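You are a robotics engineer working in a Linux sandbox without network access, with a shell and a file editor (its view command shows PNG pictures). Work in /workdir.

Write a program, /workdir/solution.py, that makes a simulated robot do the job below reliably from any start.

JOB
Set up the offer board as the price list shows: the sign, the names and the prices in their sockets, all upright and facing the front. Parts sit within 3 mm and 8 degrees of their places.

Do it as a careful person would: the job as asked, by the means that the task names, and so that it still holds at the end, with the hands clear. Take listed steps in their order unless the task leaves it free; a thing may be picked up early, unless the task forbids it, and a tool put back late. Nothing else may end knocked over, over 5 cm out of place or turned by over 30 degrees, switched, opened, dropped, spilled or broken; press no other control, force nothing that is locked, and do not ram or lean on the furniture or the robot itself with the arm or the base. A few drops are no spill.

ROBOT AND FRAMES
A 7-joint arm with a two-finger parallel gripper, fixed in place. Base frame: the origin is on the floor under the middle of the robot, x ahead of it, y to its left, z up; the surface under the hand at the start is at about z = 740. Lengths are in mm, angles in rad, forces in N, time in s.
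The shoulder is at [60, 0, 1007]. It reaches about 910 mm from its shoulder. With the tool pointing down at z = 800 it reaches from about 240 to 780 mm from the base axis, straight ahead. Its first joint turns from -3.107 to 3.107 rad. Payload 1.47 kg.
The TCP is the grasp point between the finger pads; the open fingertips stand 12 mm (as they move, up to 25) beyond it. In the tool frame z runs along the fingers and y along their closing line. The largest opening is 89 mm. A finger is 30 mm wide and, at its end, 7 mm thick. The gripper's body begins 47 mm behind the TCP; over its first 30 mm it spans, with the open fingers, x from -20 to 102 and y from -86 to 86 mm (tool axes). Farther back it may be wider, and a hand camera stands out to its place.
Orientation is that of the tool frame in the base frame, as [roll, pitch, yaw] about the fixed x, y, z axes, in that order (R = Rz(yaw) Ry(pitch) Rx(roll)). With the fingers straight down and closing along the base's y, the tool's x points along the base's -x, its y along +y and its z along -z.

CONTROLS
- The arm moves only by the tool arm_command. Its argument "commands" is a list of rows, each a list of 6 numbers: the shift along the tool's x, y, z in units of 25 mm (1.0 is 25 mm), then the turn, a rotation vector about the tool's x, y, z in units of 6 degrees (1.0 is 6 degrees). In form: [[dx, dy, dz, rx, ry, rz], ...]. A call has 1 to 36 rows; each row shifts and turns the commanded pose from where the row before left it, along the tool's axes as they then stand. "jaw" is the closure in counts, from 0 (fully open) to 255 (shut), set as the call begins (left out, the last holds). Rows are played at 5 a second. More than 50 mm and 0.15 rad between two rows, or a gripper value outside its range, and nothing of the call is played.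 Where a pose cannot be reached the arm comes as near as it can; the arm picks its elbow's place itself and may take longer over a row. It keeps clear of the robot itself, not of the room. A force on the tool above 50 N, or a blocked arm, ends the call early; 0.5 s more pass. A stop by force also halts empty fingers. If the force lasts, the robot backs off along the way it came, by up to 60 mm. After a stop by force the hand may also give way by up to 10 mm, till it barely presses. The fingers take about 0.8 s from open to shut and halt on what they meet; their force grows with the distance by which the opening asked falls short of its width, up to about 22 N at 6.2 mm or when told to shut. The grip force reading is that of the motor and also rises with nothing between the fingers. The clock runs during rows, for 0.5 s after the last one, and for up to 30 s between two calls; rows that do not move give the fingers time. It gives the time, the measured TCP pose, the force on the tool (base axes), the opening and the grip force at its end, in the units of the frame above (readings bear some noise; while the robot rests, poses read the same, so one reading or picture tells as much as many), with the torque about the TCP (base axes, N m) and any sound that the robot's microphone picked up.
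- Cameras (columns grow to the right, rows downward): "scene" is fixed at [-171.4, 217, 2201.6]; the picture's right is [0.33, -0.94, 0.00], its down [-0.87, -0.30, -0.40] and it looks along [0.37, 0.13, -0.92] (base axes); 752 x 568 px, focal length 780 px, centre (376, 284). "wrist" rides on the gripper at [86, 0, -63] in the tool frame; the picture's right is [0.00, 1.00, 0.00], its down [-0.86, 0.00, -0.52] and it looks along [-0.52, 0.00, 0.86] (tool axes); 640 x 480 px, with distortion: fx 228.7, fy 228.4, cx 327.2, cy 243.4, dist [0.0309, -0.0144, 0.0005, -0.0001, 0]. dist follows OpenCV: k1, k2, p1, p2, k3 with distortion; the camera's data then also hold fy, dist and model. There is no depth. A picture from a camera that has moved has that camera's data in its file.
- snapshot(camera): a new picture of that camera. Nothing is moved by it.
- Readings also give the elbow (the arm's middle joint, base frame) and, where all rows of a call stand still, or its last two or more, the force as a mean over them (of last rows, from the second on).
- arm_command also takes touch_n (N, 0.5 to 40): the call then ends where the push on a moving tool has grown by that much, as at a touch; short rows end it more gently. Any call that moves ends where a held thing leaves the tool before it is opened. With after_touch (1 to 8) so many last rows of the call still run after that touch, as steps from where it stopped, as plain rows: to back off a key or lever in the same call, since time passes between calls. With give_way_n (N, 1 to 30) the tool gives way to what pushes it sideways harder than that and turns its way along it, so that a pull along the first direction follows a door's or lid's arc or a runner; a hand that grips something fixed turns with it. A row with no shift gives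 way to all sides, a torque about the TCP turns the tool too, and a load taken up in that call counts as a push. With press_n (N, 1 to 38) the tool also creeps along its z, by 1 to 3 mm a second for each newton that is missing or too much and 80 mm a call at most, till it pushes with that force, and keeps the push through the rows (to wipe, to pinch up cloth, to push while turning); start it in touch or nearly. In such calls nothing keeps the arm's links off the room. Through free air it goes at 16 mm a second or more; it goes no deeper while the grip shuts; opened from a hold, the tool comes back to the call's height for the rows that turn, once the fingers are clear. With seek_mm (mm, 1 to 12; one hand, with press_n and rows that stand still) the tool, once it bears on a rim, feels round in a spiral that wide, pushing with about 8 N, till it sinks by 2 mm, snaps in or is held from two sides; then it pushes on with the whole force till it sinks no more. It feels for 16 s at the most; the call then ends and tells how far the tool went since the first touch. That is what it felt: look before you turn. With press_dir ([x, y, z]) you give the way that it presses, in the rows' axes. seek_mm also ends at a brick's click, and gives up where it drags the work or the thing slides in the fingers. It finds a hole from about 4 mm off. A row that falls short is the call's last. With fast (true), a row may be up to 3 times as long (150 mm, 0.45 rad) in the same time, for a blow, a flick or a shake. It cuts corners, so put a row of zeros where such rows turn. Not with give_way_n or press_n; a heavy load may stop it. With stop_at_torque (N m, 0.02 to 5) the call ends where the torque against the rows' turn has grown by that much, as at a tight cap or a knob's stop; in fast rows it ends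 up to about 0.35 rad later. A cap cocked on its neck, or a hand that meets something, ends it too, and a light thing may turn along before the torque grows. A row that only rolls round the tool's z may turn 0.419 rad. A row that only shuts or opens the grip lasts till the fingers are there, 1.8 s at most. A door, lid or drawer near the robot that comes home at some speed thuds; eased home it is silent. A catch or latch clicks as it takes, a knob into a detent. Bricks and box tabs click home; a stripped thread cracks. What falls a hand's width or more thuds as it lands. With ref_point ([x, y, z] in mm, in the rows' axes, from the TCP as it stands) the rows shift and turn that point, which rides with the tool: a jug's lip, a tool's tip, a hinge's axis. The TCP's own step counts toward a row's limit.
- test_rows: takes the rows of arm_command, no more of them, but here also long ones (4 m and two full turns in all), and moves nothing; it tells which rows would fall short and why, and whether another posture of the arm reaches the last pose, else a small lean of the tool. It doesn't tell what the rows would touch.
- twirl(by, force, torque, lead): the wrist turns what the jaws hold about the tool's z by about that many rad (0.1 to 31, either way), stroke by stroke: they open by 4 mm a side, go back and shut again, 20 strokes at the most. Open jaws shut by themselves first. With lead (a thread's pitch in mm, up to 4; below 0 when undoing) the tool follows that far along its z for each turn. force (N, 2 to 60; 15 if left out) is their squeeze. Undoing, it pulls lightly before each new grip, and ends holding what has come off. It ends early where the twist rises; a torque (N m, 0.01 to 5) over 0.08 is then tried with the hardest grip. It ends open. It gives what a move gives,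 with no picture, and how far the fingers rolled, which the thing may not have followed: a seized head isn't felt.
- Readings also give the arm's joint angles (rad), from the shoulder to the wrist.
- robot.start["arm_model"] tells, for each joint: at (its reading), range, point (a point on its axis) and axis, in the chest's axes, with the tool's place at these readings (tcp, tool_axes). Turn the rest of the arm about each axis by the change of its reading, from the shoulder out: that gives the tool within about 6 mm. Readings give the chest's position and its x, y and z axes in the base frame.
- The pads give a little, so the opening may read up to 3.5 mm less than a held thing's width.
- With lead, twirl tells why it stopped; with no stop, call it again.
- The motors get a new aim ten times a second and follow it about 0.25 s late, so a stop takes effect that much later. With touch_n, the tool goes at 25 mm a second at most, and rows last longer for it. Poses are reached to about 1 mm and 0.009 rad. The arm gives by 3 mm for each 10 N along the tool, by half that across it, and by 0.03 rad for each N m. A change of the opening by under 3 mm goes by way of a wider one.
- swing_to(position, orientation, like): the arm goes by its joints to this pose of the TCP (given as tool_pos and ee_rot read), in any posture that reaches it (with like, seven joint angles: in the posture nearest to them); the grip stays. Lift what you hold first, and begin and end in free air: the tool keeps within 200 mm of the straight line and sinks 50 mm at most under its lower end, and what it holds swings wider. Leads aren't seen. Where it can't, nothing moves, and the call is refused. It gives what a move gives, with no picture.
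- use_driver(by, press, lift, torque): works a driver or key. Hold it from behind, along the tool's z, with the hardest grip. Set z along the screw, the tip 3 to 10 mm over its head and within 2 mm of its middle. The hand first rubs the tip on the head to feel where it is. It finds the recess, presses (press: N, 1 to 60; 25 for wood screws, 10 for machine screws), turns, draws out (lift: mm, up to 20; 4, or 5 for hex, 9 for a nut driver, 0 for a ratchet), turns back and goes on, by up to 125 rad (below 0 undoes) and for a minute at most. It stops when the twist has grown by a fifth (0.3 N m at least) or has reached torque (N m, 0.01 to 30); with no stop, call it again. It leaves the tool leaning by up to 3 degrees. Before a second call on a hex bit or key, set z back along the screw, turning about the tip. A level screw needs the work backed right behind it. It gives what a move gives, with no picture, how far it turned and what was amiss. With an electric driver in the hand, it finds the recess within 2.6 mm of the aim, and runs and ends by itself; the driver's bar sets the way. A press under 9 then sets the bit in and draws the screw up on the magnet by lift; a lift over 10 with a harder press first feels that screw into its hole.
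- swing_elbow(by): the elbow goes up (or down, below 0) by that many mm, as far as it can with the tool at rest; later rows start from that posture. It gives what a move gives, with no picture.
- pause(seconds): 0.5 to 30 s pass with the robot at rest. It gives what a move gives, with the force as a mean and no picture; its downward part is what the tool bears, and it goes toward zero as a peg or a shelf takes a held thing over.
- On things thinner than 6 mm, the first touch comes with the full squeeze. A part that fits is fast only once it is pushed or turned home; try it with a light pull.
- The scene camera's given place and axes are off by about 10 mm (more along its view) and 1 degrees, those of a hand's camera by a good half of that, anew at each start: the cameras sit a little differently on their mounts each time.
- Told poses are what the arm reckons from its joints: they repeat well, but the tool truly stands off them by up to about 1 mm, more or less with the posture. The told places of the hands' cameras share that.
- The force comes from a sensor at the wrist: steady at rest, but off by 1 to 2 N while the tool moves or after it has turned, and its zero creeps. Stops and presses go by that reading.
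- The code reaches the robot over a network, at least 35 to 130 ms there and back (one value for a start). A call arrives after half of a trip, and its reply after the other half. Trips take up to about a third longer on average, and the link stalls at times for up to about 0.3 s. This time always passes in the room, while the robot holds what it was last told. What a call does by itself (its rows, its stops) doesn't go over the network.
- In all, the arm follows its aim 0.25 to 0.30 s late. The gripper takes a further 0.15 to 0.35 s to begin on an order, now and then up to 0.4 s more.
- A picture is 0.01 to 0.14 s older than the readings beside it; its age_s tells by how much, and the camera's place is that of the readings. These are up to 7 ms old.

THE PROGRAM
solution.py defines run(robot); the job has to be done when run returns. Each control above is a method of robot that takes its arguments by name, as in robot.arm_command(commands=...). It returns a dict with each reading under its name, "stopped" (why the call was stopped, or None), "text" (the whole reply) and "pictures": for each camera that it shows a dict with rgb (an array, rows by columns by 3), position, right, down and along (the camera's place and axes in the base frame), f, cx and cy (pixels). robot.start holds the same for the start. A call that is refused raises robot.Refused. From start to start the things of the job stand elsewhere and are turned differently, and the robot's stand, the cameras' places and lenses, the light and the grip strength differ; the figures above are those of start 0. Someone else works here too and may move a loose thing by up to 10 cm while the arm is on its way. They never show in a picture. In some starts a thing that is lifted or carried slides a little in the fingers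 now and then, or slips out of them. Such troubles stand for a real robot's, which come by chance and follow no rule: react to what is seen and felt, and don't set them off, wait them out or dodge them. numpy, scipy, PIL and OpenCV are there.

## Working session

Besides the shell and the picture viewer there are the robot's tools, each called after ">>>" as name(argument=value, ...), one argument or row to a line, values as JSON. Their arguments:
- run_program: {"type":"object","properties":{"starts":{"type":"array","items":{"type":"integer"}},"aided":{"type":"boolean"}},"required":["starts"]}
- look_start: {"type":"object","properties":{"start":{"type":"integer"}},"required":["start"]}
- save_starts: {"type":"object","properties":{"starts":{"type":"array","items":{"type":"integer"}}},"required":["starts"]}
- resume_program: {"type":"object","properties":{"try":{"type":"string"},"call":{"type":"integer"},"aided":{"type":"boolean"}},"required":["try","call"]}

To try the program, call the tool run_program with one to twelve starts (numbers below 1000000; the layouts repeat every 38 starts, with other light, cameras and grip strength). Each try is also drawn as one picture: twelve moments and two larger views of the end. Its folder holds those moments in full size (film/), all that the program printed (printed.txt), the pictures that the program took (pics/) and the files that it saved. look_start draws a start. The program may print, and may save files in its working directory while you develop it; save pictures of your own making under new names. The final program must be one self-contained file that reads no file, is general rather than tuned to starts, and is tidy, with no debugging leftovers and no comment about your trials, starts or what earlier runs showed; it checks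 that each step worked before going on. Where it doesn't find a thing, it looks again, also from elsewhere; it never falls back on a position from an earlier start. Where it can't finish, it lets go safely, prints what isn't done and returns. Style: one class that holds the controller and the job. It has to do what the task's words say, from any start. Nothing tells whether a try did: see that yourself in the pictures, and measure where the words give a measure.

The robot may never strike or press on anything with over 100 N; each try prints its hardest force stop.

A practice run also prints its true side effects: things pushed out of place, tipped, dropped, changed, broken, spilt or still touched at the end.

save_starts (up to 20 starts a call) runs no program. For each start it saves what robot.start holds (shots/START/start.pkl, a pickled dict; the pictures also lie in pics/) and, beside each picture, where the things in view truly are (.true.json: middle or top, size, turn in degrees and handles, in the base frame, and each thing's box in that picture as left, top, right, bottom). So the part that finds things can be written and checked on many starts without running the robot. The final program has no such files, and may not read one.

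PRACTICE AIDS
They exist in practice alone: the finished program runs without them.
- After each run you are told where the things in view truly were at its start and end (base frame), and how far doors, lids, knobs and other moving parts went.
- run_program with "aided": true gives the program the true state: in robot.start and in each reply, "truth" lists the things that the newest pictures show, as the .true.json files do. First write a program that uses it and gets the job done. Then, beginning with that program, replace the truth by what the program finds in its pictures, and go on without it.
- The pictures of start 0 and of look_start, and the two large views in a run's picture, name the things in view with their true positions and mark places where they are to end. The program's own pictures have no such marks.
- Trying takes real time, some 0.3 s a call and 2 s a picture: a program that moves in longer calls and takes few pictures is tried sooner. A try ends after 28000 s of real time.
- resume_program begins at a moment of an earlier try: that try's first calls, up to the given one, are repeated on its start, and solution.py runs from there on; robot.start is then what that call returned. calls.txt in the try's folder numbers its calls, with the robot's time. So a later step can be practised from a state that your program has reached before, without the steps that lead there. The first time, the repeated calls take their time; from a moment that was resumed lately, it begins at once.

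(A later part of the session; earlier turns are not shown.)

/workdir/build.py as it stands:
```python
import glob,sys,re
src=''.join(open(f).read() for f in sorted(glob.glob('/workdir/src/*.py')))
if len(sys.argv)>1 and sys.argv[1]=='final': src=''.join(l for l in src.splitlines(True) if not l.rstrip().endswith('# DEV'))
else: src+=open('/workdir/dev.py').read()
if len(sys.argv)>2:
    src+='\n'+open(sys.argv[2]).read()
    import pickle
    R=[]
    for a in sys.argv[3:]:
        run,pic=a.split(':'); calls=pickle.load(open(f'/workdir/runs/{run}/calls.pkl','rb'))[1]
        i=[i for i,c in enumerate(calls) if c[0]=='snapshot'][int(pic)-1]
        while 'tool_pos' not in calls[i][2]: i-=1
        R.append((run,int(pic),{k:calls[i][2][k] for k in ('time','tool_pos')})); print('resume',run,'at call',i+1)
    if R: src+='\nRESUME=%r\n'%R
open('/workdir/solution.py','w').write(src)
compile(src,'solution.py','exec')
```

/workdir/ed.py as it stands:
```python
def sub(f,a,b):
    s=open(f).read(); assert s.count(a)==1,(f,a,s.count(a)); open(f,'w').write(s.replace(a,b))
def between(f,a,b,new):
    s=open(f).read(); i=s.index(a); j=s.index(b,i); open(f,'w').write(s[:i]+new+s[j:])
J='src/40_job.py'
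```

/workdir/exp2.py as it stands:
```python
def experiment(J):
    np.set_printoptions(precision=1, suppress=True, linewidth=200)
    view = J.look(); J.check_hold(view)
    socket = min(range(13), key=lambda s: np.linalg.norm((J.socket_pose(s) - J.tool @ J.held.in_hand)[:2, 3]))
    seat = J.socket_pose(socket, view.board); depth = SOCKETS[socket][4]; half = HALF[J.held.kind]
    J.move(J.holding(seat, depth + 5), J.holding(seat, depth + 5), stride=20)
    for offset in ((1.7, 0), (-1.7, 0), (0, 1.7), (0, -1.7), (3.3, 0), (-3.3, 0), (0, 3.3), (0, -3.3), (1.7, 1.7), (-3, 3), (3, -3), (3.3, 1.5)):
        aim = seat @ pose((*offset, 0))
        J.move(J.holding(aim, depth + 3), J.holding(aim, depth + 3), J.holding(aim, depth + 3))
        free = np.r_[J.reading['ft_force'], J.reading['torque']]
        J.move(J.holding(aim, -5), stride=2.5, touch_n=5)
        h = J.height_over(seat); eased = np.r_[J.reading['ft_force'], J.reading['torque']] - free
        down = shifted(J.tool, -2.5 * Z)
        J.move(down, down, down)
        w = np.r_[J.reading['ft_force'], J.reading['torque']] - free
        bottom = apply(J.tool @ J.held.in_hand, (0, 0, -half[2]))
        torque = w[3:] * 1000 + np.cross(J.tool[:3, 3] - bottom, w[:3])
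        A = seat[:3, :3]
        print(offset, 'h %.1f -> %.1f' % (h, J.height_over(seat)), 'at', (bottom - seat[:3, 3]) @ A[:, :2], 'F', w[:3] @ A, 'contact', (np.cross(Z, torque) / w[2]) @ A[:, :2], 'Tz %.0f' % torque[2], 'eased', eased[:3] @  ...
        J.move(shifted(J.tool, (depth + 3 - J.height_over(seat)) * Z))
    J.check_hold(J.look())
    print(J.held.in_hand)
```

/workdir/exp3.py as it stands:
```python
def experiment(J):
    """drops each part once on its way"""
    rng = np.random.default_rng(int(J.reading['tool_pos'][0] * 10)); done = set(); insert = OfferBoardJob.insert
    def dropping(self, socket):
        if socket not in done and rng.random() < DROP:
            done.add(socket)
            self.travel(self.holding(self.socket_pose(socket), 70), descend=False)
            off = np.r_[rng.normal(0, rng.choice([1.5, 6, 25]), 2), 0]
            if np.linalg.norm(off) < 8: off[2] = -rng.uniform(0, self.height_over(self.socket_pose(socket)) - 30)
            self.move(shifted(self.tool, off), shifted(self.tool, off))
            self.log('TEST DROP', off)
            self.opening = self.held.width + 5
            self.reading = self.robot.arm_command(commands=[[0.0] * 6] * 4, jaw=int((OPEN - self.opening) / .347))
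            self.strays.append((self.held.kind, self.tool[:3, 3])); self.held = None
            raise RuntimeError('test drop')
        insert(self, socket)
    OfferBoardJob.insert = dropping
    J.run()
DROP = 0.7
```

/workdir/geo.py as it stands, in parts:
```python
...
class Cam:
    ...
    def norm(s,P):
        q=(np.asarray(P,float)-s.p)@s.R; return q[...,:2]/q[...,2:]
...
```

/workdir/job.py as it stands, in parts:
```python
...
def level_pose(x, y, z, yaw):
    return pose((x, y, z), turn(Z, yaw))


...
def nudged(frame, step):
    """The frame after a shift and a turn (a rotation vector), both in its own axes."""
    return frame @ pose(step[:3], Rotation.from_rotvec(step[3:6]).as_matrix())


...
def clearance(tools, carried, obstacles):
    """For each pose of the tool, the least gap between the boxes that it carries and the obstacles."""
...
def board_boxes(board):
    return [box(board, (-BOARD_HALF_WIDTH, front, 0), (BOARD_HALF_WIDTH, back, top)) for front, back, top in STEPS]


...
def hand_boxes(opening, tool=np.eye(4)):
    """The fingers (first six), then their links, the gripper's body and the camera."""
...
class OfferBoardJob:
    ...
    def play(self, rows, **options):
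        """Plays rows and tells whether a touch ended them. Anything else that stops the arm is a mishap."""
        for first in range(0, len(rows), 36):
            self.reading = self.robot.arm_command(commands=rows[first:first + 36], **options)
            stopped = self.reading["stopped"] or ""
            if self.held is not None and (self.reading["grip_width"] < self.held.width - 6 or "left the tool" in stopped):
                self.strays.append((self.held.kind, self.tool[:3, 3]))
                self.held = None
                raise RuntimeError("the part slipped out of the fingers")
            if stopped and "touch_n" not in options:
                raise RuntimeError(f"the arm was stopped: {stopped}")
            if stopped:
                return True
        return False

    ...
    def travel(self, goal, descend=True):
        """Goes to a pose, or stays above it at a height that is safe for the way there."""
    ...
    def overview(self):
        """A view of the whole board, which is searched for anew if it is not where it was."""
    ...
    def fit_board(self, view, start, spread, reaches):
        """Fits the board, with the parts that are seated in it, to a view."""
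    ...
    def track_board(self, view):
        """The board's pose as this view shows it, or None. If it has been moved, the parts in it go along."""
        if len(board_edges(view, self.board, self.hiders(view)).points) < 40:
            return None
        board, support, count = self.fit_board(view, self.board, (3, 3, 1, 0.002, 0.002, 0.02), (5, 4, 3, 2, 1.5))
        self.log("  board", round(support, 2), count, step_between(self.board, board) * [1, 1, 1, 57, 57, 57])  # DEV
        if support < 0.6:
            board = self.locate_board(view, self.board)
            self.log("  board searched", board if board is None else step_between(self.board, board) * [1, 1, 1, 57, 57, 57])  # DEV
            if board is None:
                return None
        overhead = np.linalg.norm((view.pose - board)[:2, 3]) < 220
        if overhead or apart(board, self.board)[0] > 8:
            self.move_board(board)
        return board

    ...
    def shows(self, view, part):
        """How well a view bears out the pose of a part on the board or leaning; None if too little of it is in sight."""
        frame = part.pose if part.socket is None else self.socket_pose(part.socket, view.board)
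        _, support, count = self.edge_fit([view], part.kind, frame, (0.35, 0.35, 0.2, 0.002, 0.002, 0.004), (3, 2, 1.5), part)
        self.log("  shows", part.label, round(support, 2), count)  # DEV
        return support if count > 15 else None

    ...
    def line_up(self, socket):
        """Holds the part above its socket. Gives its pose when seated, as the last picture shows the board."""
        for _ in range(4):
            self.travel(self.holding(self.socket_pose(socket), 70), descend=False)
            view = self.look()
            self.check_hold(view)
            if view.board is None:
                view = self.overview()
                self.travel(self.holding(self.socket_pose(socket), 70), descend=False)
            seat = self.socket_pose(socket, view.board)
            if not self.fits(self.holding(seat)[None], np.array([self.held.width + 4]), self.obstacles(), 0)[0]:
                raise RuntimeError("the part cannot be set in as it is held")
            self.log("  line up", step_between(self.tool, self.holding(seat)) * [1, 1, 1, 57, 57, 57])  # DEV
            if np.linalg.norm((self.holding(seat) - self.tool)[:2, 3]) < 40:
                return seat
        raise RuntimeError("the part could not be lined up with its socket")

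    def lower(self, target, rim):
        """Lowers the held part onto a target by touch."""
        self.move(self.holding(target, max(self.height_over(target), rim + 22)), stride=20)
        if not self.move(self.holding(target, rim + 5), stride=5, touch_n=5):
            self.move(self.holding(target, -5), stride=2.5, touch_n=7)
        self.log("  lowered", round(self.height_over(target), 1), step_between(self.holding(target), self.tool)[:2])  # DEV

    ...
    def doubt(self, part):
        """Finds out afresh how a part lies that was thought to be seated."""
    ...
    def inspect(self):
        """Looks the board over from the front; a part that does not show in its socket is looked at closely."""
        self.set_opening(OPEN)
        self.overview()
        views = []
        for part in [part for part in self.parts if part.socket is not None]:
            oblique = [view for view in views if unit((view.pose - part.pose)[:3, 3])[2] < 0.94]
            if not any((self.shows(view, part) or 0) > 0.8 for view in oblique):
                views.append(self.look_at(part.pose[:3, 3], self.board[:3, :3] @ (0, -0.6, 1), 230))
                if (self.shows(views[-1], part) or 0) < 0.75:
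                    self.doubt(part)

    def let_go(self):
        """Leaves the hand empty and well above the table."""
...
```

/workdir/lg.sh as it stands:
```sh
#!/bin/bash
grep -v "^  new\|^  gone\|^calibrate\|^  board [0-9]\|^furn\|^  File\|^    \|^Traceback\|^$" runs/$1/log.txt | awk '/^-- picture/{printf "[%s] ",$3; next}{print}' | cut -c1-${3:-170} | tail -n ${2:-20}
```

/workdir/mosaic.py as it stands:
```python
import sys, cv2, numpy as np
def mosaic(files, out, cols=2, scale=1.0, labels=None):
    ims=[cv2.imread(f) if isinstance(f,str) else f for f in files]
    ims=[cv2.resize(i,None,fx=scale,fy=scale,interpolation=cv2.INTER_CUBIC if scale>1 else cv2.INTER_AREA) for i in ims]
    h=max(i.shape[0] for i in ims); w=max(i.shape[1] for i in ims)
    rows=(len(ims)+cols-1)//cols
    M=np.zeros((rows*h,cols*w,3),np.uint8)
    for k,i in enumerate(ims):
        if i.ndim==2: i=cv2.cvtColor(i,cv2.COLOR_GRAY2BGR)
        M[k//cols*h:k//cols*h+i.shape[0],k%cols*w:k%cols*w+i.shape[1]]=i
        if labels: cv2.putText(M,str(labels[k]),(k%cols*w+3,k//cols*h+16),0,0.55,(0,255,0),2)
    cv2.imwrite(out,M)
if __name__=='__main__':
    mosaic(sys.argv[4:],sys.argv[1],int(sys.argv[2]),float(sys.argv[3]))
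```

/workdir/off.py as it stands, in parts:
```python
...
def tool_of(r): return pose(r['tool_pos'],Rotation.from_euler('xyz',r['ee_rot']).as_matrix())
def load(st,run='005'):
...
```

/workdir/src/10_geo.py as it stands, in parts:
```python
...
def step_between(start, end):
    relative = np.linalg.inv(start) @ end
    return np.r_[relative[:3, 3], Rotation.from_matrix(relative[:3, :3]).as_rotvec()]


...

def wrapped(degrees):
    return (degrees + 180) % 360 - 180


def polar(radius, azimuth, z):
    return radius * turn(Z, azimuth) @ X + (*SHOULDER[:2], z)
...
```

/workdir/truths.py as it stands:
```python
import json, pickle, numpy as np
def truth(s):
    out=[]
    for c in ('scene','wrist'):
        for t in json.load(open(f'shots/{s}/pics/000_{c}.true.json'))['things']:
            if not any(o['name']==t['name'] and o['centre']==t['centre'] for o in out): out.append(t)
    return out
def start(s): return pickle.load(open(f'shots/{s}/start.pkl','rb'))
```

>>> run_program(
  starts=[38,39,40,41,42,43,44,45,46,47],
  aided=true,
)

```text
start 38: the program ran to its end; ended at 611 s after 347 calls; force stops 0; side effects: none; picture: runs/020_start38/film.png
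truly, at the start (base frame, mm): offer board middle [414.0, 400.0, 798.0], turned -45.0 degrees; offer sign middle [264.0, 646.0, 772.0], turned -45.0 degrees; soy sauce name block middle [245.0, 561.0, 762.0], turned 66.0 degrees; number seven block middle [416.0, 138.0, 758.0], turned 18.0 degrees; number nine block middle [275.0, 241.0, 758.0], turned 101.0 degrees; number five block middle [382.0, 220.0, 758.0], turned 97.0 degrees; oyster sauce name block middle [190.0, 337.0, 758.0], turned -47.0 degrees; number five block middle [811.0, 73.0, 758.0], turned -56.0 degrees; number eight block middle [693.0, 459.0, 758.0], turned -178.0 degrees; number zero block middle [350.0, 175.0, 758.0], turned 150.0 degrees; sugar name block middle [349.0, 662.0, 758.0], turned -23.0 degrees; number three block middle [607.0, 422.0, 758.0], turned -156.0 degrees; number six block middle [501.0, 268.0, 758.0], turned 53.0 degrees; number zero block middle [702.0, -38.0, 758.0], turned 78.0 degrees; number two block middle [530.0, 127.0, 762.0], turned -64.0 degrees; number one block middle [618.0, 132.0, 762.0], turned -44.0 degrees
truly, at the end (base frame, mm): offer board middle [414.0, 400.0, 798.0], turned -45.0 degrees; offer sign middle [475.0, 461.0, 874.0], turned -45.0 degrees; soy sauce name block middle [386.0, 477.0, 831.0], turned -45.0 degrees; number seven block middle [447.0, 416.0, 831.0], turned -45.0 degrees; number nine block middle [484.0, 379.0, 831.0], turned -45.0 degrees; number five block middle [406.0, 375.0, 799.0], turned -45.0 degrees; oyster sauce name block middle [345.0, 435.0, 799.0], turned -45.0 degrees; number five block middle [512.0, 351.0, 831.0], turned -45.0 degrees; number eight block middle [443.0, 338.0, 799.0], turned -45.0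 degrees; number zero block middle [430.0, 268.0, 767.0], turned -45.0 degrees; sugar name block middle [304.0, 395.0, 767.0], turned -45.0 degrees; number three block middle [365.0, 334.0, 767.0], turned -45.0 degrees; number six block middle [402.0, 298.0, 767.0], turned -45.0 degrees; number zero block middle [471.0, 310.0, 799.0], turned -45.0 degrees; number two block middle [530.0, 127.0, 762.0], turned -64.0 degrees; number tray middle [597.0, 153.0, 746.0], turned -44.0 degrees
The offer board is set up.
cpu 48 s, robot 611 s, 67 pictures

start 39: the program ran to its end; ended at 584 s after 316 calls; force stops 0; side effects: none; picture: runs/020_start39/film.png
truly, at the start (base frame, mm): offer board middle [415.0, 473.0, 798.0], turned -45.0 degrees; offer sign middle [257.0, 719.0, 772.0], turned -34.0 degrees; soy sauce name block middle [232.0, 572.0, 762.0], turned 71.0 degrees; number seven block middle [313.0, 333.0, 758.0], turned -37.0 degrees; number nine block middle [528.0, 60.0, 758.0], turned -144.0 degrees; number five block middle [635.0, 386.0, 758.0], turned 154.0 degrees; oyster sauce name block middle [241.0, 380.0, 758.0], turned -79.0 degrees; number five block middle [814.0, 87.0, 758.0], turned -167.0 degrees; number eight block middle [653.0, 534.0, 758.0], turned -12.0 degrees; number zero block middle [723.0, 152.0, 758.0], turned 146.0 degrees; sugar name block middle [507.0, 649.0, 758.0], turned 3.0 degrees; number three block middle [380.0, 292.0, 758.0], turned -48.0 degrees; number six block middle [566.0, 25.0, 758.0], turned 15.0 degrees; number zero block middle [349.0, 238.0, 758.0], turned 27.0 degrees; vinegar name block middle [136.0, 606.0, 762.0], turned -46.0 degrees; name tray middle [193.0, 627.0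, 746.0], turned -40.0 degrees
truly, at the end (base frame, mm): offer board middle [415.0, 473.0, 798.0], turned -45.0 degrees; offer sign middle [477.0, 535.0, 874.0], turned -45.0 degrees; soy sauce name block middle [388.0, 551.0, 831.0], turned -45.0 degrees; number seven block middle [449.0, 490.0, 831.0], turned -45.0 degrees; number nine block middle [486.0, 453.0, 831.0], turned -45.0 degrees; number five block middle [408.0, 449.0, 799.0], turned -45.0 degrees; oyster sauce name block middle [347.0, 510.0, 799.0], turned -45.0 degrees; number five block middle [514.0, 425.0, 831.0], turned -45.0 degrees; number eight block middle [445.0, 412.0, 799.0], turned -45.0 degrees; number zero block middle [473.0, 384.0, 799.0], turned -45.0 degrees; sugar name block middle [306.0, 469.0, 767.0], turned -45.0 degrees; number three block middle [367.0, 408.0, 767.0], turned -45.0 degrees; number six block middle [404.0, 371.0, 767.0], turned -45.0 degrees; number zero block middle [432.0, 343.0, 767.0], turned -45.0 degrees; number two block middle [516.0, 198.0, 762.0], turned -65.0 degrees; number tray middle [583.0, 223.0, 746.0], turned -45.0 degrees
The offer board is set up.
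cpu 70 s, robot 584 s, 62 pictures

start 40: the program ran to its end; ended at 719 s after 389 calls; force stops 0; side effects: none; picture: runs/020_start40/film.png
truly, at the start (base frame, mm): offer board middle [403.0, 467.0, 798.0], turned -54.0 degrees; offer sign middle [264.0, 716.0, 772.0], turned -45.0 degrees; soy sauce name block middle [187.0, 695.0, 762.0], turned -106.0 degrees; number seven block middle [257.0, 331.0, 758.0], turned -154.0 degrees; number nine block middle [450.0, 159.0, 758.0], turned 98.0 degrees; number five block middle [627.0, 243.0, 762.0], turned -48.0 degrees; oyster sauce name block middle [206.0, 416.0, 758.0], turned 127.0 degrees; number five block middle [683.0, 368.0, 758.0], turned 30.0 degrees; number eight block middle [830.0, 93.0, 758.0], turned -172.0 degrees; number zero block middle [726.0, 2.0, 758.0], turned -152.0 degrees; sugar name block middle [322.0, 768.0, 758.0], turned -76.0 degrees; number three block middle [597.0, 136.0, 762.0], turned -42.0 degrees; number six block middle [584.0, -9.0, 758.0], turned 37.0 degrees; number zero block middle [610.0, 332.0, 762.0], turned 178.0 degrees; number two block middle [529.0, 201.0, 762.0], turned -67.0 degrees; number one block middle [618.0, 200.0, 762.0], turned -47.0 degrees
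truly, at the end (base frame, mm): offer board middle [358.0, 434.0, 798.0], turned -55.0 degrees; offer sign middle [429.0, 484.0, 874.0], turned -55.0 degrees; soy sauce name block middle [343.0, 514.0, 831.0], turned -54.0 degrees; number seven block middle [393.0, 444.0, 831.0], turned -54.0 degrees; number nine block middle [424.0, 402.0, 831.0], turned -55.0 degrees; number five block middle [346.0, 410.0, 799.0], turned -54.0 degrees; oyster sauce name block middle [296.0, 480.0, 799.0], turned -54.0 degrees; number five block middle [447.0, 370.0, 831.0], turned -54.0 degrees; number eight block middle [376.0, 368.0, 799.0], turned -54.0 degrees; number zero block middle [400.0, 336.0, 799.0], turned -54.0 degrees; sugar name block middle [249.0, 447.0, 767.0], turned -54.0 degrees; number three block middle [298.0, 377.0, 767.0], turned -54.0 degrees; number six block middle [329.0, 334.0, 767.0], turned -54.0 degrees; number zero block middle [353.0, 302.0, 767.0], turned -54.0 degrees; number two block middle [529.0, 201.0, 762.0], turned -67.0 degrees; number tray middle [597.0, 223.0, 746.0], turned -47.0 degrees
The offer board is set up.
cpu 44 s, robot 719 s, 72 pictures

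start 41: the program ran to its end; ended at 520 s after 302 calls; force stops 0; side effects: none; picture: runs/020_start41/film.png
truly, at the start (base frame, mm): offer board middle [414.0, 400.0, 798.0], turned -45.0 degrees; offer sign middle [220.0, 619.0, 772.0], turned 103.0 degrees; soy sauce name block middle [226.0, 348.0, 758.0], turned -106.0 degrees; number seven block middle [446.0, 567.0, 758.0], turned 63.0 degrees; number nine block middle [322.0, 210.0, 758.0], turned 159.0 degrees; number five block middle [594.0, 16.0, 762.0], turned -41.0 degrees; oyster sauce name block middle [69.0, 432.0, 758.0], turned -72.0 degrees; number five block middle [237.0, 270.0, 758.0], turned -47.0 degrees; number eight block middle [603.0, 360.0, 758.0], turned 137.0 degrees; number zero block middle [479.0, 38.0, 758.0], turned -87.0 degrees; sugar name block middle [313.0, 696.0, 758.0], turned 126.0 degrees; number three block middle [292.0, 253.0, 758.0], turned 8.0 degrees; number six block middle [342.0, 287.0, 758.0], turned -29.0 degrees; number zero block middle [393.0, 145.0, 758.0], turned 9.0 degrees; vinegar name block middle [129.0, 553.0, 762.0], turned -51.0 degrees; name tray middle [187.0, 569.0, 746.0], turned -45.0 degrees
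truly, at the end (base frame, mm): offer board middle [414.0, 400.0, 798.0], turned -45.0 degrees; offer sign middle [475.0, 462.0, 874.0], turned -45.0 degrees; soy sauce name block middle [387.0, 476.0, 831.0], turned -45.0 degrees; number seven block middle [447.0, 416.0, 831.0], turned -45.0 degrees; number nine block middle [484.0, 379.0, 831.0], turned -45.0 degrees; number five block middle [512.0, 351.0, 831.0], turned -45.0 degrees; oyster sauce name block middle [346.0, 436.0, 799.0], turned -45.0 degrees; number five block middle [406.0, 374.0, 799.0], turned -45.0 degrees; number eight block middle [443.0, 337.0, 799.0], turned -45.0 degrees; number zero block middle [471.0, 310.0, 799.0], turned -45.0 degrees; sugar name block middle [305.0, 395.0, 767.0], turned -45.0 degrees; number three block middle [365.0, 334.0, 767.0], turned -45.0 degrees; number six block middle [401.0, 297.0, 767.0], turned -45.0 degrees; number zero block middle [431.0, 269.0, 767.0], turned -45.0 degrees; name tray middle [187.0, 569.0, 746.0], turned -45.0 degrees; vinegar name block middle [129.0, 553.0, 762.0], turned -51.0 degrees
The offer board is set up.
cpu 32 s, robot 520 s, 60 pictures

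start 42: the program ran to its end; ended at 646 s after 364 calls; force stops 0; side effects: none; picture: runs/020_start42/film.png
truly, at the start (base frame, mm): offer board middle [585.0, 8.0, 798.0], turned -179.0 degrees; offer sign middle [541.0, 324.0, 772.0], turned -88.0 degrees; soy sauce name block middle [462.0, 262.0, 762.0], turned 11.0 degrees; number seven block middle [401.0, 73.0, 758.0], turned -10.0 degrees; number nine block middle [272.0, -359.0, 758.0], turned -92.0 degrees; number five block middle [367.0, -178.0, 762.0], turned 137.0 degrees; oyster sauce name block middle [328.0, 288.0, 762.0], turned -84.0 degrees; number five block middle [300.0, -75.0, 758.0], turned -112.0 degrees; number eight block middle [644.0, -194.0, 758.0], turned 90.0 degrees; number zero block middle [377.0, -69.0, 758.0], turned -74.0 degrees; sugar name block middle [506.0, 373.0, 762.0], turned -92.0 degrees; number three block middle [269.0, -249.0, 758.0], turned 108.0 degrees; number six block middle [405.0, 120.0, 758.0], turned 70.0 degrees; number zero block middle [444.0, -344.0, 762.0], turned 159.0 degrees; vinegar name block middle [379.0, 349.0, 762.0], turned -94.0 degrees; name tray middle [433.0, 321.0, 746.0], turned -88.0 degrees
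truly, at the end (base frame, mm): offer board middle [585.0, 8.0, 798.0], turned -179.0 degrees; offer sign middle [587.0, -79.0, 874.0], turned -179.0 degrees; soy sauce name block middle [659.0, -26.0, 831.0], turned -179.0 degrees; number seven block middle [573.0, -27.0, 831.0], turned -179.0 degrees; number nine block middle [521.0, -29.0, 831.0], turned -179.0 degrees; number five block middle [572.0, 31.0, 799.0], turned -179.0 degrees; oyster sauce name block middle [658.0, 32.0, 799.0], turned -179.0 degrees; number five block middle [481.0, -29.0, 831.0], turned -179.0 degrees; number eight block middle [520.0, 30.0, 799.0], turned -179.0 degrees; number zero block middle [478.0, 87.0, 767.0], turned -179.0 degrees; sugar name block middle [657.0, 90.0, 767.0], turned -179.0 degrees; number three block middle [572.0, 89.0, 767.0], turned -179.0 degrees; number six block middle [520.0, 88.0, 767.0], turned -179.0 degrees; number zero block middle [480.0, 29.0, 799.0], turned -179.0 degrees; number two block middle [355.0, -225.0, 762.0], turned -110.0 degrees; number tray middle [420.0, -255.0, 746.0], turned -90.0 degrees
The offer board is set up.
cpu 51 s, robot 646 s, 74 pictures

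start 43: the program ran to its end; ended at 550 s after 304 calls; force stops 0; side effects: none; picture: runs/020_start43/film.png
truly, at the start (base frame, mm): offer board middle [272.0, 470.0, 798.0], turned -45.0 degrees; offer sign middle [113.0, 711.0, 772.0], turned -42.0 degrees; soy sauce name block middle [63.0, 611.0, 762.0], turned -39.0 degrees; number seven block middle [582.0, 111.0, 758.0], turned -111.0 degrees; number nine block middle [508.0, 616.0, 758.0], turned -140.0 degrees; number five block middle [426.0, 248.0, 762.0], turned 106.0 degrees; oyster sauce name block middle [108.0, 394.0, 758.0], turned 20.0 degrees; number five block middle [201.0, 343.0, 758.0], turned 174.0 degrees; number eight block middle [433.0, 658.0, 758.0], turned 148.0 degrees; number zero block middle [532.0, 464.0, 758.0], turned 63.0 degrees; sugar name block middle [231.0, 713.0, 758.0], turned 118.0 degrees; number three block middle [574.0, 421.0, 758.0], turned 120.0 degrees; number six block middle [609.0, 167.0, 758.0], turned -118.0 degrees; number zero block middle [468.0, 13.0, 758.0], turned -54.0 degrees; vinegar name block middle [-17.0, 612.0, 762.0], turned -48.0 degrees; name tray middle [41.0, 631.0, 746.0], turned -42.0 degrees
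truly, at the end (base frame, mm): offer board middle [272.0, 470.0, 798.0], turned -45.0 degrees; offer sign middle [334.0, 531.0, 874.0], turned -45.0 degrees; soy sauce name block middle [245.0, 547.0, 831.0], turned -45.0 degrees; number seven block middle [305.0, 486.0, 831.0], turned -45.0 degrees; number nine block middle [342.0, 449.0, 831.0], turned -45.0 degrees; number five block middle [370.0, 421.0, 831.0], turned -45.0 degrees; oyster sauce name block middle [204.0, 506.0, 799.0], turned -45.0 degrees; number five block middle [265.0, 445.0, 799.0], turned -45.0 degrees; number eight block middle [301.0, 408.0, 799.0], turned -45.0 degrees; number zero block middle [289.0, 339.0, 767.0], turned -45.0 degrees; sugar name block middle [163.0, 465.0, 767.0], turned -45.0 degrees; number three block middle [224.0, 404.0, 767.0], turned -45.0 degrees; number six block middle [260.0, 367.0, 767.0], turned -45.0 degrees; number zero block middle [330.0, 380.0, 799.0], turned -45.0 degrees; name tray middle [41.0, 631.0, 746.0], turned -42.0 degrees; vinegar name block middle [-17.0, 612.0, 762.0], turned -48.0 degrees
The offer board is set up.
cpu 33 s, robot 550 s, 57 pictures

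start 44: the program ran to its end; ended at 650 s after 353 calls; force stops 0; side effects: none; picture: runs/020_start44/film.png
truly, at the start (base frame, mm): offer board middle [458.0, 109.0, 798.0], turned -93.0 degrees; offer sign middle [546.0, 390.0, 772.0], turned -93.0 degrees; soy sauce name block middle [650.0, 121.0, 758.0], turned -1.0 degrees; number seven block middle [304.0, -40.0, 758.0], turned -18.0 degrees; number nine block middle [513.0, -248.0, 762.0], turned -90.0 degrees; number five block middle [614.0, -44.0, 758.0], turned -81.0 degrees; oyster sauce name block middle [639.0, 371.0, 758.0], turned -76.0 degrees; number five block middle [511.0, -360.0, 758.0], turned -88.0 degrees; number eight block middle [771.0, 40.0, 758.0], turned 17.0 degrees; number zero block middle [302.0, 29.0, 758.0], turned -34.0 degrees; sugar name block middle [260.0, 322.0, 749.0], turned 97.0 degrees; number three block middle [287.0, -253.0, 758.0], turned 102.0 degrees; number six block middle [484.0, -457.0, 758.0], turned -151.0 degrees; number zero block middle [459.0, -186.0, 762.0], turned 78.0 degrees; number four block middle [485.0, -295.0, 762.0], turned -84.0 degrees; number one block middle [420.0, -235.0, 762.0], turned -90.0 degrees
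truly, at the end (base frame, mm): offer board middle [458.0, 109.0, 798.0], turned -93.0 degrees; offer sign middle [546.0, 104.0, 874.0], turned -93.0 degrees; soy sauce name block middle [498.0, 181.0, 831.0], turned -93.0 degrees; number seven block middle [492.0, 96.0, 831.0], turned -93.0 degrees; number nine block middle [490.0, 44.0, 831.0], turned -94.0 degrees; number five block middle [435.0, 99.0, 799.0], turned -93.0 degrees; oyster sauce name block middle [440.0, 184.0, 799.0], turned -93.0 degrees; number five block middle [488.0, 4.0, 831.0], turned -93.0 degrees; number eight block middle [432.0, 46.0, 799.0], turned -93.0 degrees; number zero block middle [371.0, 11.0, 767.0], turned -93.0 degrees; sugar name block middle [382.0, 188.0, 767.0], turned -93.0 degrees; number three block middle [377.0, 102.0, 767.0], turned -93.0 degrees; number six block middle [374.0, 50.0, 767.0], turned -93.0 degrees; number zero block middle [429.0, 8.0, 799.0], turned -93.0 degrees; name tray middle [438.0, 395.0, 746.0], turned -93.0 degrees; vinegar name block middle [386.0, 428.0, 762.0], turned -99.0 degrees
The offer board is set up.
cpu 39 s, robot 650 s, 64 pictures

start 45: the program ran to its end; ended at 554 s after 316 calls; force stops 0; side effects: none; picture: runs/020_start45/film.png
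truly, at the start (base frame, mm): offer board middle [503.0, 528.0, 798.0], turned -140.0 degrees; offer sign middle [273.0, 727.0, 772.0], turned -52.0 degrees; soy sauce name block middle [259.0, 397.0, 758.0], turned 0.0 degrees; number seven block middle [646.0, 364.0, 758.0], turned 75.0 degrees; number nine block middle [515.0, 293.0, 762.0], turned 139.0 degrees; number five block middle [572.0, 313.0, 762.0], turned 4.0 degrees; oyster sauce name block middle [374.0, 344.0, 758.0], turned -1.0 degrees; number five block middle [703.0, 84.0, 758.0], turned -127.0 degrees; number eight block middle [443.0, 302.0, 758.0], turned 132.0 degrees; number zero block middle [778.0, 175.0, 758.0], turned -12.0 degrees; sugar name block middle [185.0, 660.0, 762.0], turned -35.0 degrees; number three block middle [289.0, 310.0, 758.0], turned 113.0 degrees; number six block middle [359.0, 231.0, 758.0], turned -26.0 degrees; number zero block middle [422.0, 184.0, 758.0], turned 115.0 degrees; vinegar name block middle [128.0, 652.0, 762.0], turned -58.0 degrees; name tray middle [188.0, 661.0, 746.0], turned -52.0 degrees
truly, at the end (base frame, mm): offer board middle [503.0, 528.0, 798.0], turned -140.0 degrees; offer sign middle [559.0, 460.0, 874.0], turned -140.0 degrees; number seven block middle [516.0, 493.0, 831.0], turned -140.0 degrees; number nine block middle [476.0, 460.0, 831.0], turned -140.0 degrees; number five block middle [480.0, 538.0, 799.0], turned -140.0 degrees; oyster sauce name block middle [545.0, 592.0, 799.0], turned -140.0 degrees; number five block middle [446.0, 434.0, 831.0], turned -140.0 degrees; number eight block middle [440.0, 504.0, 799.0], turned -140.0 degrees; number zero block middle [409.0, 478.0, 799.0], turned -140.0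 degrees; sugar name block middle [509.0, 638.0, 767.0], turned -141.0 degrees; number three block middle [442.0, 582.0, 767.0], turned -140.0 degrees; number six block middle [403.0, 550.0, 767.0], turned -140.0 degrees; number zero block middle [371.0, 523.0, 767.0], turned -140.0 degrees; name tray middle [188.0, 661.0, 746.0], turned -52.0 degrees; vinegar name block middle [128.0, 652.0, 762.0], turned -58.0 degrees; price list middle [338.0, 906.0, 873.0], turned -49.0 degrees
The offer board is set up.
cpu 36 s, robot 554 s, 62 pictures

start 46: the program ran to its end; ended at 602 s after 326 calls; force stops 0; side effects: none; picture: runs/020_start46/film.png
truly, at the start (base frame, mm): offer board middle [418.0, 457.0, 798.0], turned -51.0 degrees; offer sign middle [264.0, 716.0, 772.0], turned -45.0 degrees; soy sauce name block middle [250.0, 607.0, 762.0], turned 16.0 degrees; number seven block middle [763.0, 155.0, 758.0], turned 33.0 degrees; number nine block middle [551.0, 288.0, 762.0], turned 36.0 degrees; number five block middle [636.0, 440.0, 758.0], turned -46.0 degrees; oyster sauce name block middle [374.0, 692.0, 758.0], turned 97.0 degrees; number five block middle [281.0, 295.0, 758.0], turned -77.0 degrees; number eight block middle [513.0, 301.0, 762.0], turned -138.0 degrees; number zero block middle [576.0, 256.0, 762.0], turned -60.0 degrees; sugar name block middle [32.0, 553.0, 758.0], turned 153.0 degrees; number three block middle [471.0, 120.0, 758.0], turned 28.0 degrees; number six block middle [378.0, 249.0, 758.0], turned 121.0 degrees; number zero block middle [650.0, 268.0, 762.0], turned 32.0 degrees; number two block middle [516.0, 198.0, 762.0], turned -65.0 degrees; number one block middle [605.0,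 202.0, 762.0], turned -45.0 degrees
truly, at the end (base frame, mm): offer board middle [418.0, 457.0, 798.0], turned -51.0 degrees; offer sign middle [486.0, 512.0, 874.0], turned -51.0 degrees; soy sauce name block middle [400.0, 536.0, 831.0], turned -51.0 degrees; number seven block middle [454.0, 469.0, 831.0], turned -51.0 degrees; number nine block middle [486.0, 430.0, 831.0], turned -51.0 degrees; number five block middle [510.0, 398.0, 831.0], turned -51.0 degrees; oyster sauce name block middle [353.0, 500.0, 799.0], turned -51.0 degrees; number five block middle [408.0, 433.0, 799.0], turned -51.0 degrees; number eight block middle [442.0, 393.0, 799.0], turned -51.0 degrees; sugar name block middle [309.0, 463.0, 767.0], turned -51.0 degrees; number three block middle [362.0, 396.0, 767.0], turned -51.0 degrees; number six block middle [396.0, 356.0, 767.0], turned -51.0 degrees; number zero block middle [466.0, 362.0, 799.0], turned -51.0 degrees; name tray middle [187.0, 640.0, 746.0], turned -45.0 degrees; vinegar name block middle [129.0, 624.0, 762.0], turned -51.0 degrees; number two block middle [516.0, 198.0, 762.0], turned -65.0 degrees
The offer board is set up.
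cpu 38 s, robot 602 s, 63 pictures

start 47: the program ran to its end; ended at 550 s after 306 calls; force stops 0; side effects: none; picture: runs/020_start47/film.png
truly, at the start (base frame, mm): offer board middle [375.0, 364.0, 798.0], turned -42.0 degrees; offer sign middle [228.0, 610.0, 772.0], turned -45.0 degrees; soy sauce name block middle [240.0, 270.0, 758.0], turned 128.0 degrees; number seven block middle [656.0, 11.0, 758.0], turned -42.0 degrees; number nine block middle [594.0, 191.0, 762.0], turned 1.0 degrees; number five block middle [543.0, 178.0, 762.0], turned 33.0 degrees; oyster sauce name block middle [276.0, 186.0, 758.0], turned -136.0 degrees; number five block middle [602.0, 281.0, 758.0], turned 171.0 degrees; number eight block middle [666.0, 402.0, 758.0], turned 162.0 degrees; number zero block middle [450.0, 161.0, 762.0], turned -50.0 degrees; sugar name block middle [82.0, 714.0, 758.0], turned 23.0 degrees; number three block middle [639.0, -68.0, 758.0], turned -172.0 degrees; number six block middle [361.0, 88.0, 758.0], turned -166.0 degrees; number zero block middle [491.0, 182.0, 762.0], turned 89.0 degrees; number two block middle [481.0, 92.0, 762.0], turned -65.0 degrees; number one block middle [569.0, 95.0, 762.0], turned -45.0 degrees
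truly, at the end (base frame, mm): offer board middle [375.0, 364.0, 798.0], turned -42.0 degrees; offer sign middle [433.0, 428.0, 874.0], turned -43.0 degrees; soy sauce name block middle [344.0, 440.0, 831.0], turned -42.0 degrees; number seven block middle [408.0, 382.0, 831.0], turned -42.0 degrees; number nine block middle [446.0, 346.0, 831.0], turned -42.0 degrees; number five block middle [476.0, 319.0, 831.0], turned -43.0 degrees; oyster sauce name block middle [306.0, 396.0, 799.0], turned -42.0 degrees; number five block middle [368.0, 338.0, 799.0], turned -42.0 degrees; number eight block middle [406.0, 304.0, 799.0], turned -42.0 degrees; number zero block middle [437.0, 276.0, 799.0], turned -43.0 degrees; sugar name block middle [265.0, 354.0, 767.0], turned -43.0 degrees; number three block middle [330.0, 295.0, 767.0], turned -43.0 degrees; number six block middle [368.0, 260.0, 767.0], turned -42.0 degrees; number zero block middle [397.0, 234.0, 767.0], turned -43.0 degrees; number two block middle [481.0, 92.0, 762.0], turned -65.0 degrees; number tray middle [548.0, 117.0, 746.0], turned -45.0 degrees
The offer board is set up.
cpu 33 s, robot 550 s, 58 pictures
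```

```bash
cd /workdir && cat > ver.py <<'EOF'
"""aided runs: worst error of the parts in their sockets, from the truth of the last pictures"""
import sys,glob,pickle,numpy as np
N=dict(zip('0123456789','zero one two three four five six seven eight nine'.split()))
W=['SUGAR','3','6','0','OYSTER SAUCE','5','8','0','SOY SAUCE','7','9','5']
S=[(x,-81+58*k,767+32*k) for k in range(3) for x in (-74,12,64,104)]+[(0,87,874)]
names=['number %s block'%N[w] if w in N else w.lower()+' name block' for w in W]+['offer sign']
for run in sorted(glob.glob('/workdir/runs/%s_start*'%sys.argv[1])):
    st,calls=pickle.load(open(run+'/calls.pkl','rb'))
    T=[r['truth'] for n,k,r in calls if n=='snapshot' and r.get('truth')][::-1][:8]
    b=next(t for x in T for t in x if t['name']=='offer board'); a=np.radians(b['yaw']); bad=[]; worst=[0,0]
    for n,(x,y,z) in zip(names,S):
        p=np.array([b['centre'][0]+x*np.cos(a)-y*np.sin(a),b['centre'][1]+x*np.sin(a)+y*np.cos(a),z])
        t=next((t for x in T for t in x if t['name']==n and np.linalg.norm(t['centre']-p)<25),None)
        if t is None: bad.append(n+' unseen'); continue
        e=[np.linalg.norm(t['centre']-p),max(abs((t['yaw']-b['yaw']+180)%360-180),t.get('tilt',0))]; worst=np.maximum(worst,e)
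        if e[0]>2.6 or e[1]>5: bad.append((n,np.round(e,1)))
    log=open(run+'/log.txt').read()
    print(run.split('/')[-1],'BAD %s'%bad if bad else 'ok',np.round(worst,1),{k:c for k in ('MISHAP','probed','UNTANGLE','LOOSEN','PUSH','pinpoint','examine','UNSEEN','SHORT','board searched','move [') if (c:=log.count(k))})
EOF
python ver.py 019; python ver.py 020
```

```text
019_start13 ok [2. 1.] {'probed': 4, 'examine': 4, 'move [': 14}
019_start14 ok [1.7 1. ] {'probed': 2, 'pinpoint': 1, 'examine': 4, 'move [': 15}
019_start19 ok [1.7 1. ] {'probed': 3, 'examine': 5, 'move [': 16}
019_start22 ok [1.3 0. ] {'MISHAP': 1, 'probed': 4, 'examine': 16, 'move [': 20}
019_start25 ok [1.8 1. ] {'examine': 4, 'move [': 13}
019_start3 ok [1.8 0. ] {'examine': 3, 'move [': 13}
019_start33 ok [1.8 1. ] {'probed': 2, 'examine': 4, 'move [': 14}
019_start37 ok [1.5 0. ] {'MISHAP': 2, 'probed': 7, 'UNTANGLE': 1, 'examine': 3, 'move [': 16}
019_start57 ok [1.6 1. ] {'MISHAP': 1, 'probed': 2, 'pinpoint': 2, 'examine': 7, 'move [': 17}
019_start6 ok [1.8 1. ] {'probed': 5, 'pinpoint': 2, 'examine': 6, 'move [': 15}
020_start38 ok [1.2 0. ] {'examine': 10, 'board searched': 1, 'move [': 15}
020_start39 ok [1.2 0. ] {'probed': 3, 'examine': 6, 'UNSEEN': 1, 'move [': 14}
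020_start40 ok [1.7 1. ] {'probed': 11, 'pinpoint': 1, 'examine': 5, 'board searched': 3, 'move [': 15}
020_start41 ok [1.5 0. ] {'probed': 3, 'examine': 4, 'move [': 13}
020_start42 ok [1.6 0. ] {'probed': 4, 'pinpoint': 2, 'examine': 3, 'move [': 15}
020_start43 ok [0.8 0. ] {'probed': 4, 'examine': 5, 'move [': 13}
020_start44 ok [1.8 1. ] {'probed': 7, 'examine': 4, 'move [': 15}
020_start45 ok [1.5 1. ] {'probed': 5, 'examine': 4, 'move [': 13}
020_start46 ok [1.6 0. ] {'pinpoint': 1, 'examine': 4, 'board searched': 1, 'move [': 14}
020_start47 ok [1.5 1. ] {'UNTANGLE': 1, 'examine': 6, 'move [': 13}
```

```bash
cd /workdir && cat > t43.py <<'EOF'
import sys,pickle,numpy as np
st,calls=pickle.load(open(f'/workdir/runs/{sys.argv[1]}/calls.pkl','rb')); last=None
for i,(n,k,r) in enumerate(calls):
    for t in r.get('truth') or []:
        if t['name']=='offer board':
            c=(*t['centre'][:2],t['yaw'])
            if c!=last: print(i+1,n,c,r.get('tool_pos'),r.get('time')); last=c
EOF
python t43.py 020_start40; ./lg.sh 020_start40 300 | cut -c1-150 | grep -B7 -A7 "board searched" | head -70
```

```text
1 arm_command (403.0, 467.0, -54.0) [446.6, 51.6, 1150.4] 1.0
25 arm_command (358.0, 434.0, -55.0) [148.4, 429.9, 871.5] 44.7
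[1] [2] [3] [4] [5] [6] [7] [8] [9] examine name [204 417 759|yaw -52 up -0.00 -0.00 1.00] 1
[10]   board searched None
examine name [320 768 759|yaw -76 up 0.00 0.00 1.00] 1
[11] serve 0 SUGAR [322 769 759|yaw -75 up -0.00 -0.00 1.00]
[12] move [324 761 783|yaw 105 up 0.50 0.00 -0.87] open 36 to 0  grip [ 7.5  0.  24. ]
picked 18.0 18.0
[13]   board searched None
  hold 0.77 [ 1.1  0.4 -1.9] 0.5
[14]   board searched [  0.3 -56.2  -0.2  -0.2   0.1  -0.6]
  line up [-72.5   0.6 123.6   0.2   0.1   0.2]
  lowered -0.0 [-0.2  0.6]
[15]   shows SUGAR 1.0 30
examine digit [529 204 763|yaw -66 up -0.00 0.00 1.00] 1
[16] serve 1 3 [596 139 763|yaw -41 up 0.00 0.00 1.00]
[17] move [596 137 785|yaw 138 up 0.00 -0.00 -1.00] open 36 to 1  grip [-0.  0. 22.]
picked 18.0 18.0
```

```bash
cd /workdir && python t43.py 016_start2; cat > t44.py <<'EOF'
from off import *
st,calls=pickle.load(open(f'/workdir/runs/020_start40/calls.pkl','rb'))
B=level_pose(403,467,740,-54); prev=None
for i,(n,k,r) in enumerate(calls[:26]):
    if n=='arm_command' and i>=19:
        T=tool_of(prev); P=[T]
        for row in k['commands']: T=nudged(T,np.array(row)*np.repeat((25,np.radians(6)),3)); P.append(T)
        print(i+1,len(P),'least gap to the board',clearance(np.array(P),hand_boxes(88),board_boxes(B)).min().round(),r['ft_force'],r['stopped'])
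    if 'tool_pos' in r: prev=r
EOF
python t44.py
```

```text
1 arm_command (403.0, 467.0, -54.0) [362.9, 367.8, 1149.1] 0.8
22 16 least gap to the board 85.0 [0.9, 0.5, 0.5] None
25 16 least gap to the board 76.0 [0.9, 0.4, 0.5] None
```

```bash
cd /workdir && python build.py final && python - <<'EOF'
import ast,re
s=open('solution.py').read(); t=ast.parse(s)
names=set()
for n in ast.walk(t):
    if isinstance(n,(ast.FunctionDef,ast.ClassDef)): names.add(n.name)
for n in t.body:
    if isinstance(n,ast.Assign):
        for x in ast.walk(n.targets[0]):
            if isinstance(x,ast.Name): names.add(x.id)
    if isinstance(n,(ast.Import,ast.ImportFrom)):
        for a in n.names: names.add(a.asname or a.name)
print('unused',[n for n in names if len(re.findall(r'\b%s\b'%n,s))<2])
attrs=set(re.findall(r'self\.(\w+)',s)); print('attrs once',[a for a in attrs if len(re.findall(r'\b%s\b'%a,s))<2])
for f in ast.walk(t):
    if isinstance(f,ast.FunctionDef):
        loads={x.id for x in ast.walk(f) if isinstance(x,ast.Name) and isinstance(x.ctx,ast.Load)}
        stores={x.id for x in ast.walk(f) if isinstance(x,ast.Name) and isinstance(x.ctx,ast.Store)}|{a.arg for a in f.args.args}
        u=stores-loads-{'_','self'}
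        if u: print(f.name,u)
L=s.split('\n'); print(len(L),'lines; longest',max(map(len,L)),'; over 130:',sum(len(l)>130 for l in L),'over 120:',sum(len(l)>120 for l in L))
print([l for l in L if re.search(r'log\(|truth|DEV|keep_state|traceback|open\(',l)])
EOF
python build.py; sed -n '/^def cover/,/^def match_edges/p' src/20_img.py
```

```text
unused ['__init__', 'wrapped']
attrs once []
track_board {'count'}
1916 lines; longest 149 ; over 130: 8 over 120: 69
['    logs = np.log(rgb.astype(np.float32) + 4)', '        votes[index] = weight * np.log((seen.var() + 4e-4) / (misfit + 4e-4))', '        light = np.log(cv2.GaussianBlur(view.rgb.max(2), (0, 0), 1.0) + 4.0) - 4']
def cover(view, boxes, margin=0.0):
    """The mask of the pixels that the boxes fill."""
    mask = np.zeros(view.rgb.shape[:2], np.uint8)
    for frame, half in boxes:
        corners = apply(frame, CORNERS * (half + margin))
        depth = (corners - view.pose[:3, 3]) @ view.pose[:3, 2]
        if (depth > 5).all():
            cv2.fillConvexPoly(mask, cv2.convexHull(np.clip(project(view, corners), -2e4, 2e4).round().astype(np.int32)), 1)
    return mask > 0


def sweep(layers, groups, score, middle, reach, spacing, yaws):
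    """Slides and turns groups of points over maps of the table and returns the best (score, x, y, yaw).

    layers(points) gives the maps' values at a table of points. Each group is a list of points in the
    thing's frame; score gets, for each group, the mean of the values under its points.
    """
    pad = int(max(np.hypot(g[:, 0], g[:, 1]).max() for g in groups) / spacing) + 2
    count = 2 * int(reach / spacing) + 1
    steps = (np.arange(count + 2 * pad) - pad - count // 2) * spacing
    plane = np.stack(np.meshgrid(middle[0] + steps, middle[1] + steps, [middle[2]], indexing="ij"), -1)[:, :, 0]
    maps = {z: layers(plane + z * Z) for z in {z for g in groups for z in g[:, 2]}}
    best = (-np.inf, 0, 0, 0)
    for yaw in yaws:
        means = []
        for group in groups:
            cells = np.round(group @ turn(Z, yaw).T[:, :2] / spacing).astype(int) + pad
            total = np.zeros_like(maps[group[0, 2]][:count, :count])
            for (i, j), z in zip(cells, group[:, 2]):
                total += maps[z][i:i + count, j:j + count]
            means.append(total / len(group))
        scores = score(*means)
        i, j = np.unravel_index(scores.argmax(), scores.shape)
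        best = max(best, (scores[i, j], *plane[i + pad, j + pad, :2], yaw))
    return best


def outline(half_x, half_y, z, spacing):
    """Points round a level rectangle."""
    return np.array(
        [(x, side * half_y, z) for side in (-1, 1) for x in np.arange(-half_x + spacing / 2, half_x, spacing)] +
        [(side * half_x, y, z) for side in (-1, 1) for y in np.arange(-half_y + spacing / 2, half_y, spacing)], float)


def match_edges(view, image, edges, reach):
```

```bash
cd /workdir && cat > e_.py <<'EOF'
from ed import *
sub('src/10_geo.py', '''def wrapped(degrees):
    return (degrees + 180) % 360 - 180


''', '')
open('off.py','a').write("\ndef wrapped(d): return (d+180)%360-180\n")
sub(J, '''        self.overview()
        views = []
''', '''        above, views = self.overview().tool, []
''')
sub(J, '''                if (self.shows(views[-1], part) or 0) < 0.75:
                    self.doubt(part)
''', '''                if (self.shows(views[-1], part) or 0) < 0.75:
                    self.doubt(part)
        self.travel(above)
''')
sub(J, '''        board, support, count = self.fit_board(view, self.board, (3''', '''        board, support, _ = self.fit_board(view, self.board, (3''')
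sub(J, '''round(support, 2), count, step_between(self.board''', '''round(support, 2), _, step_between(self.board''')
EOF
python e_.py && sed -i 's/^DROP = 0.7/DROP = 0.3/' exp3.py && python build.py exp exp3.py
```

```text
(no output)
```

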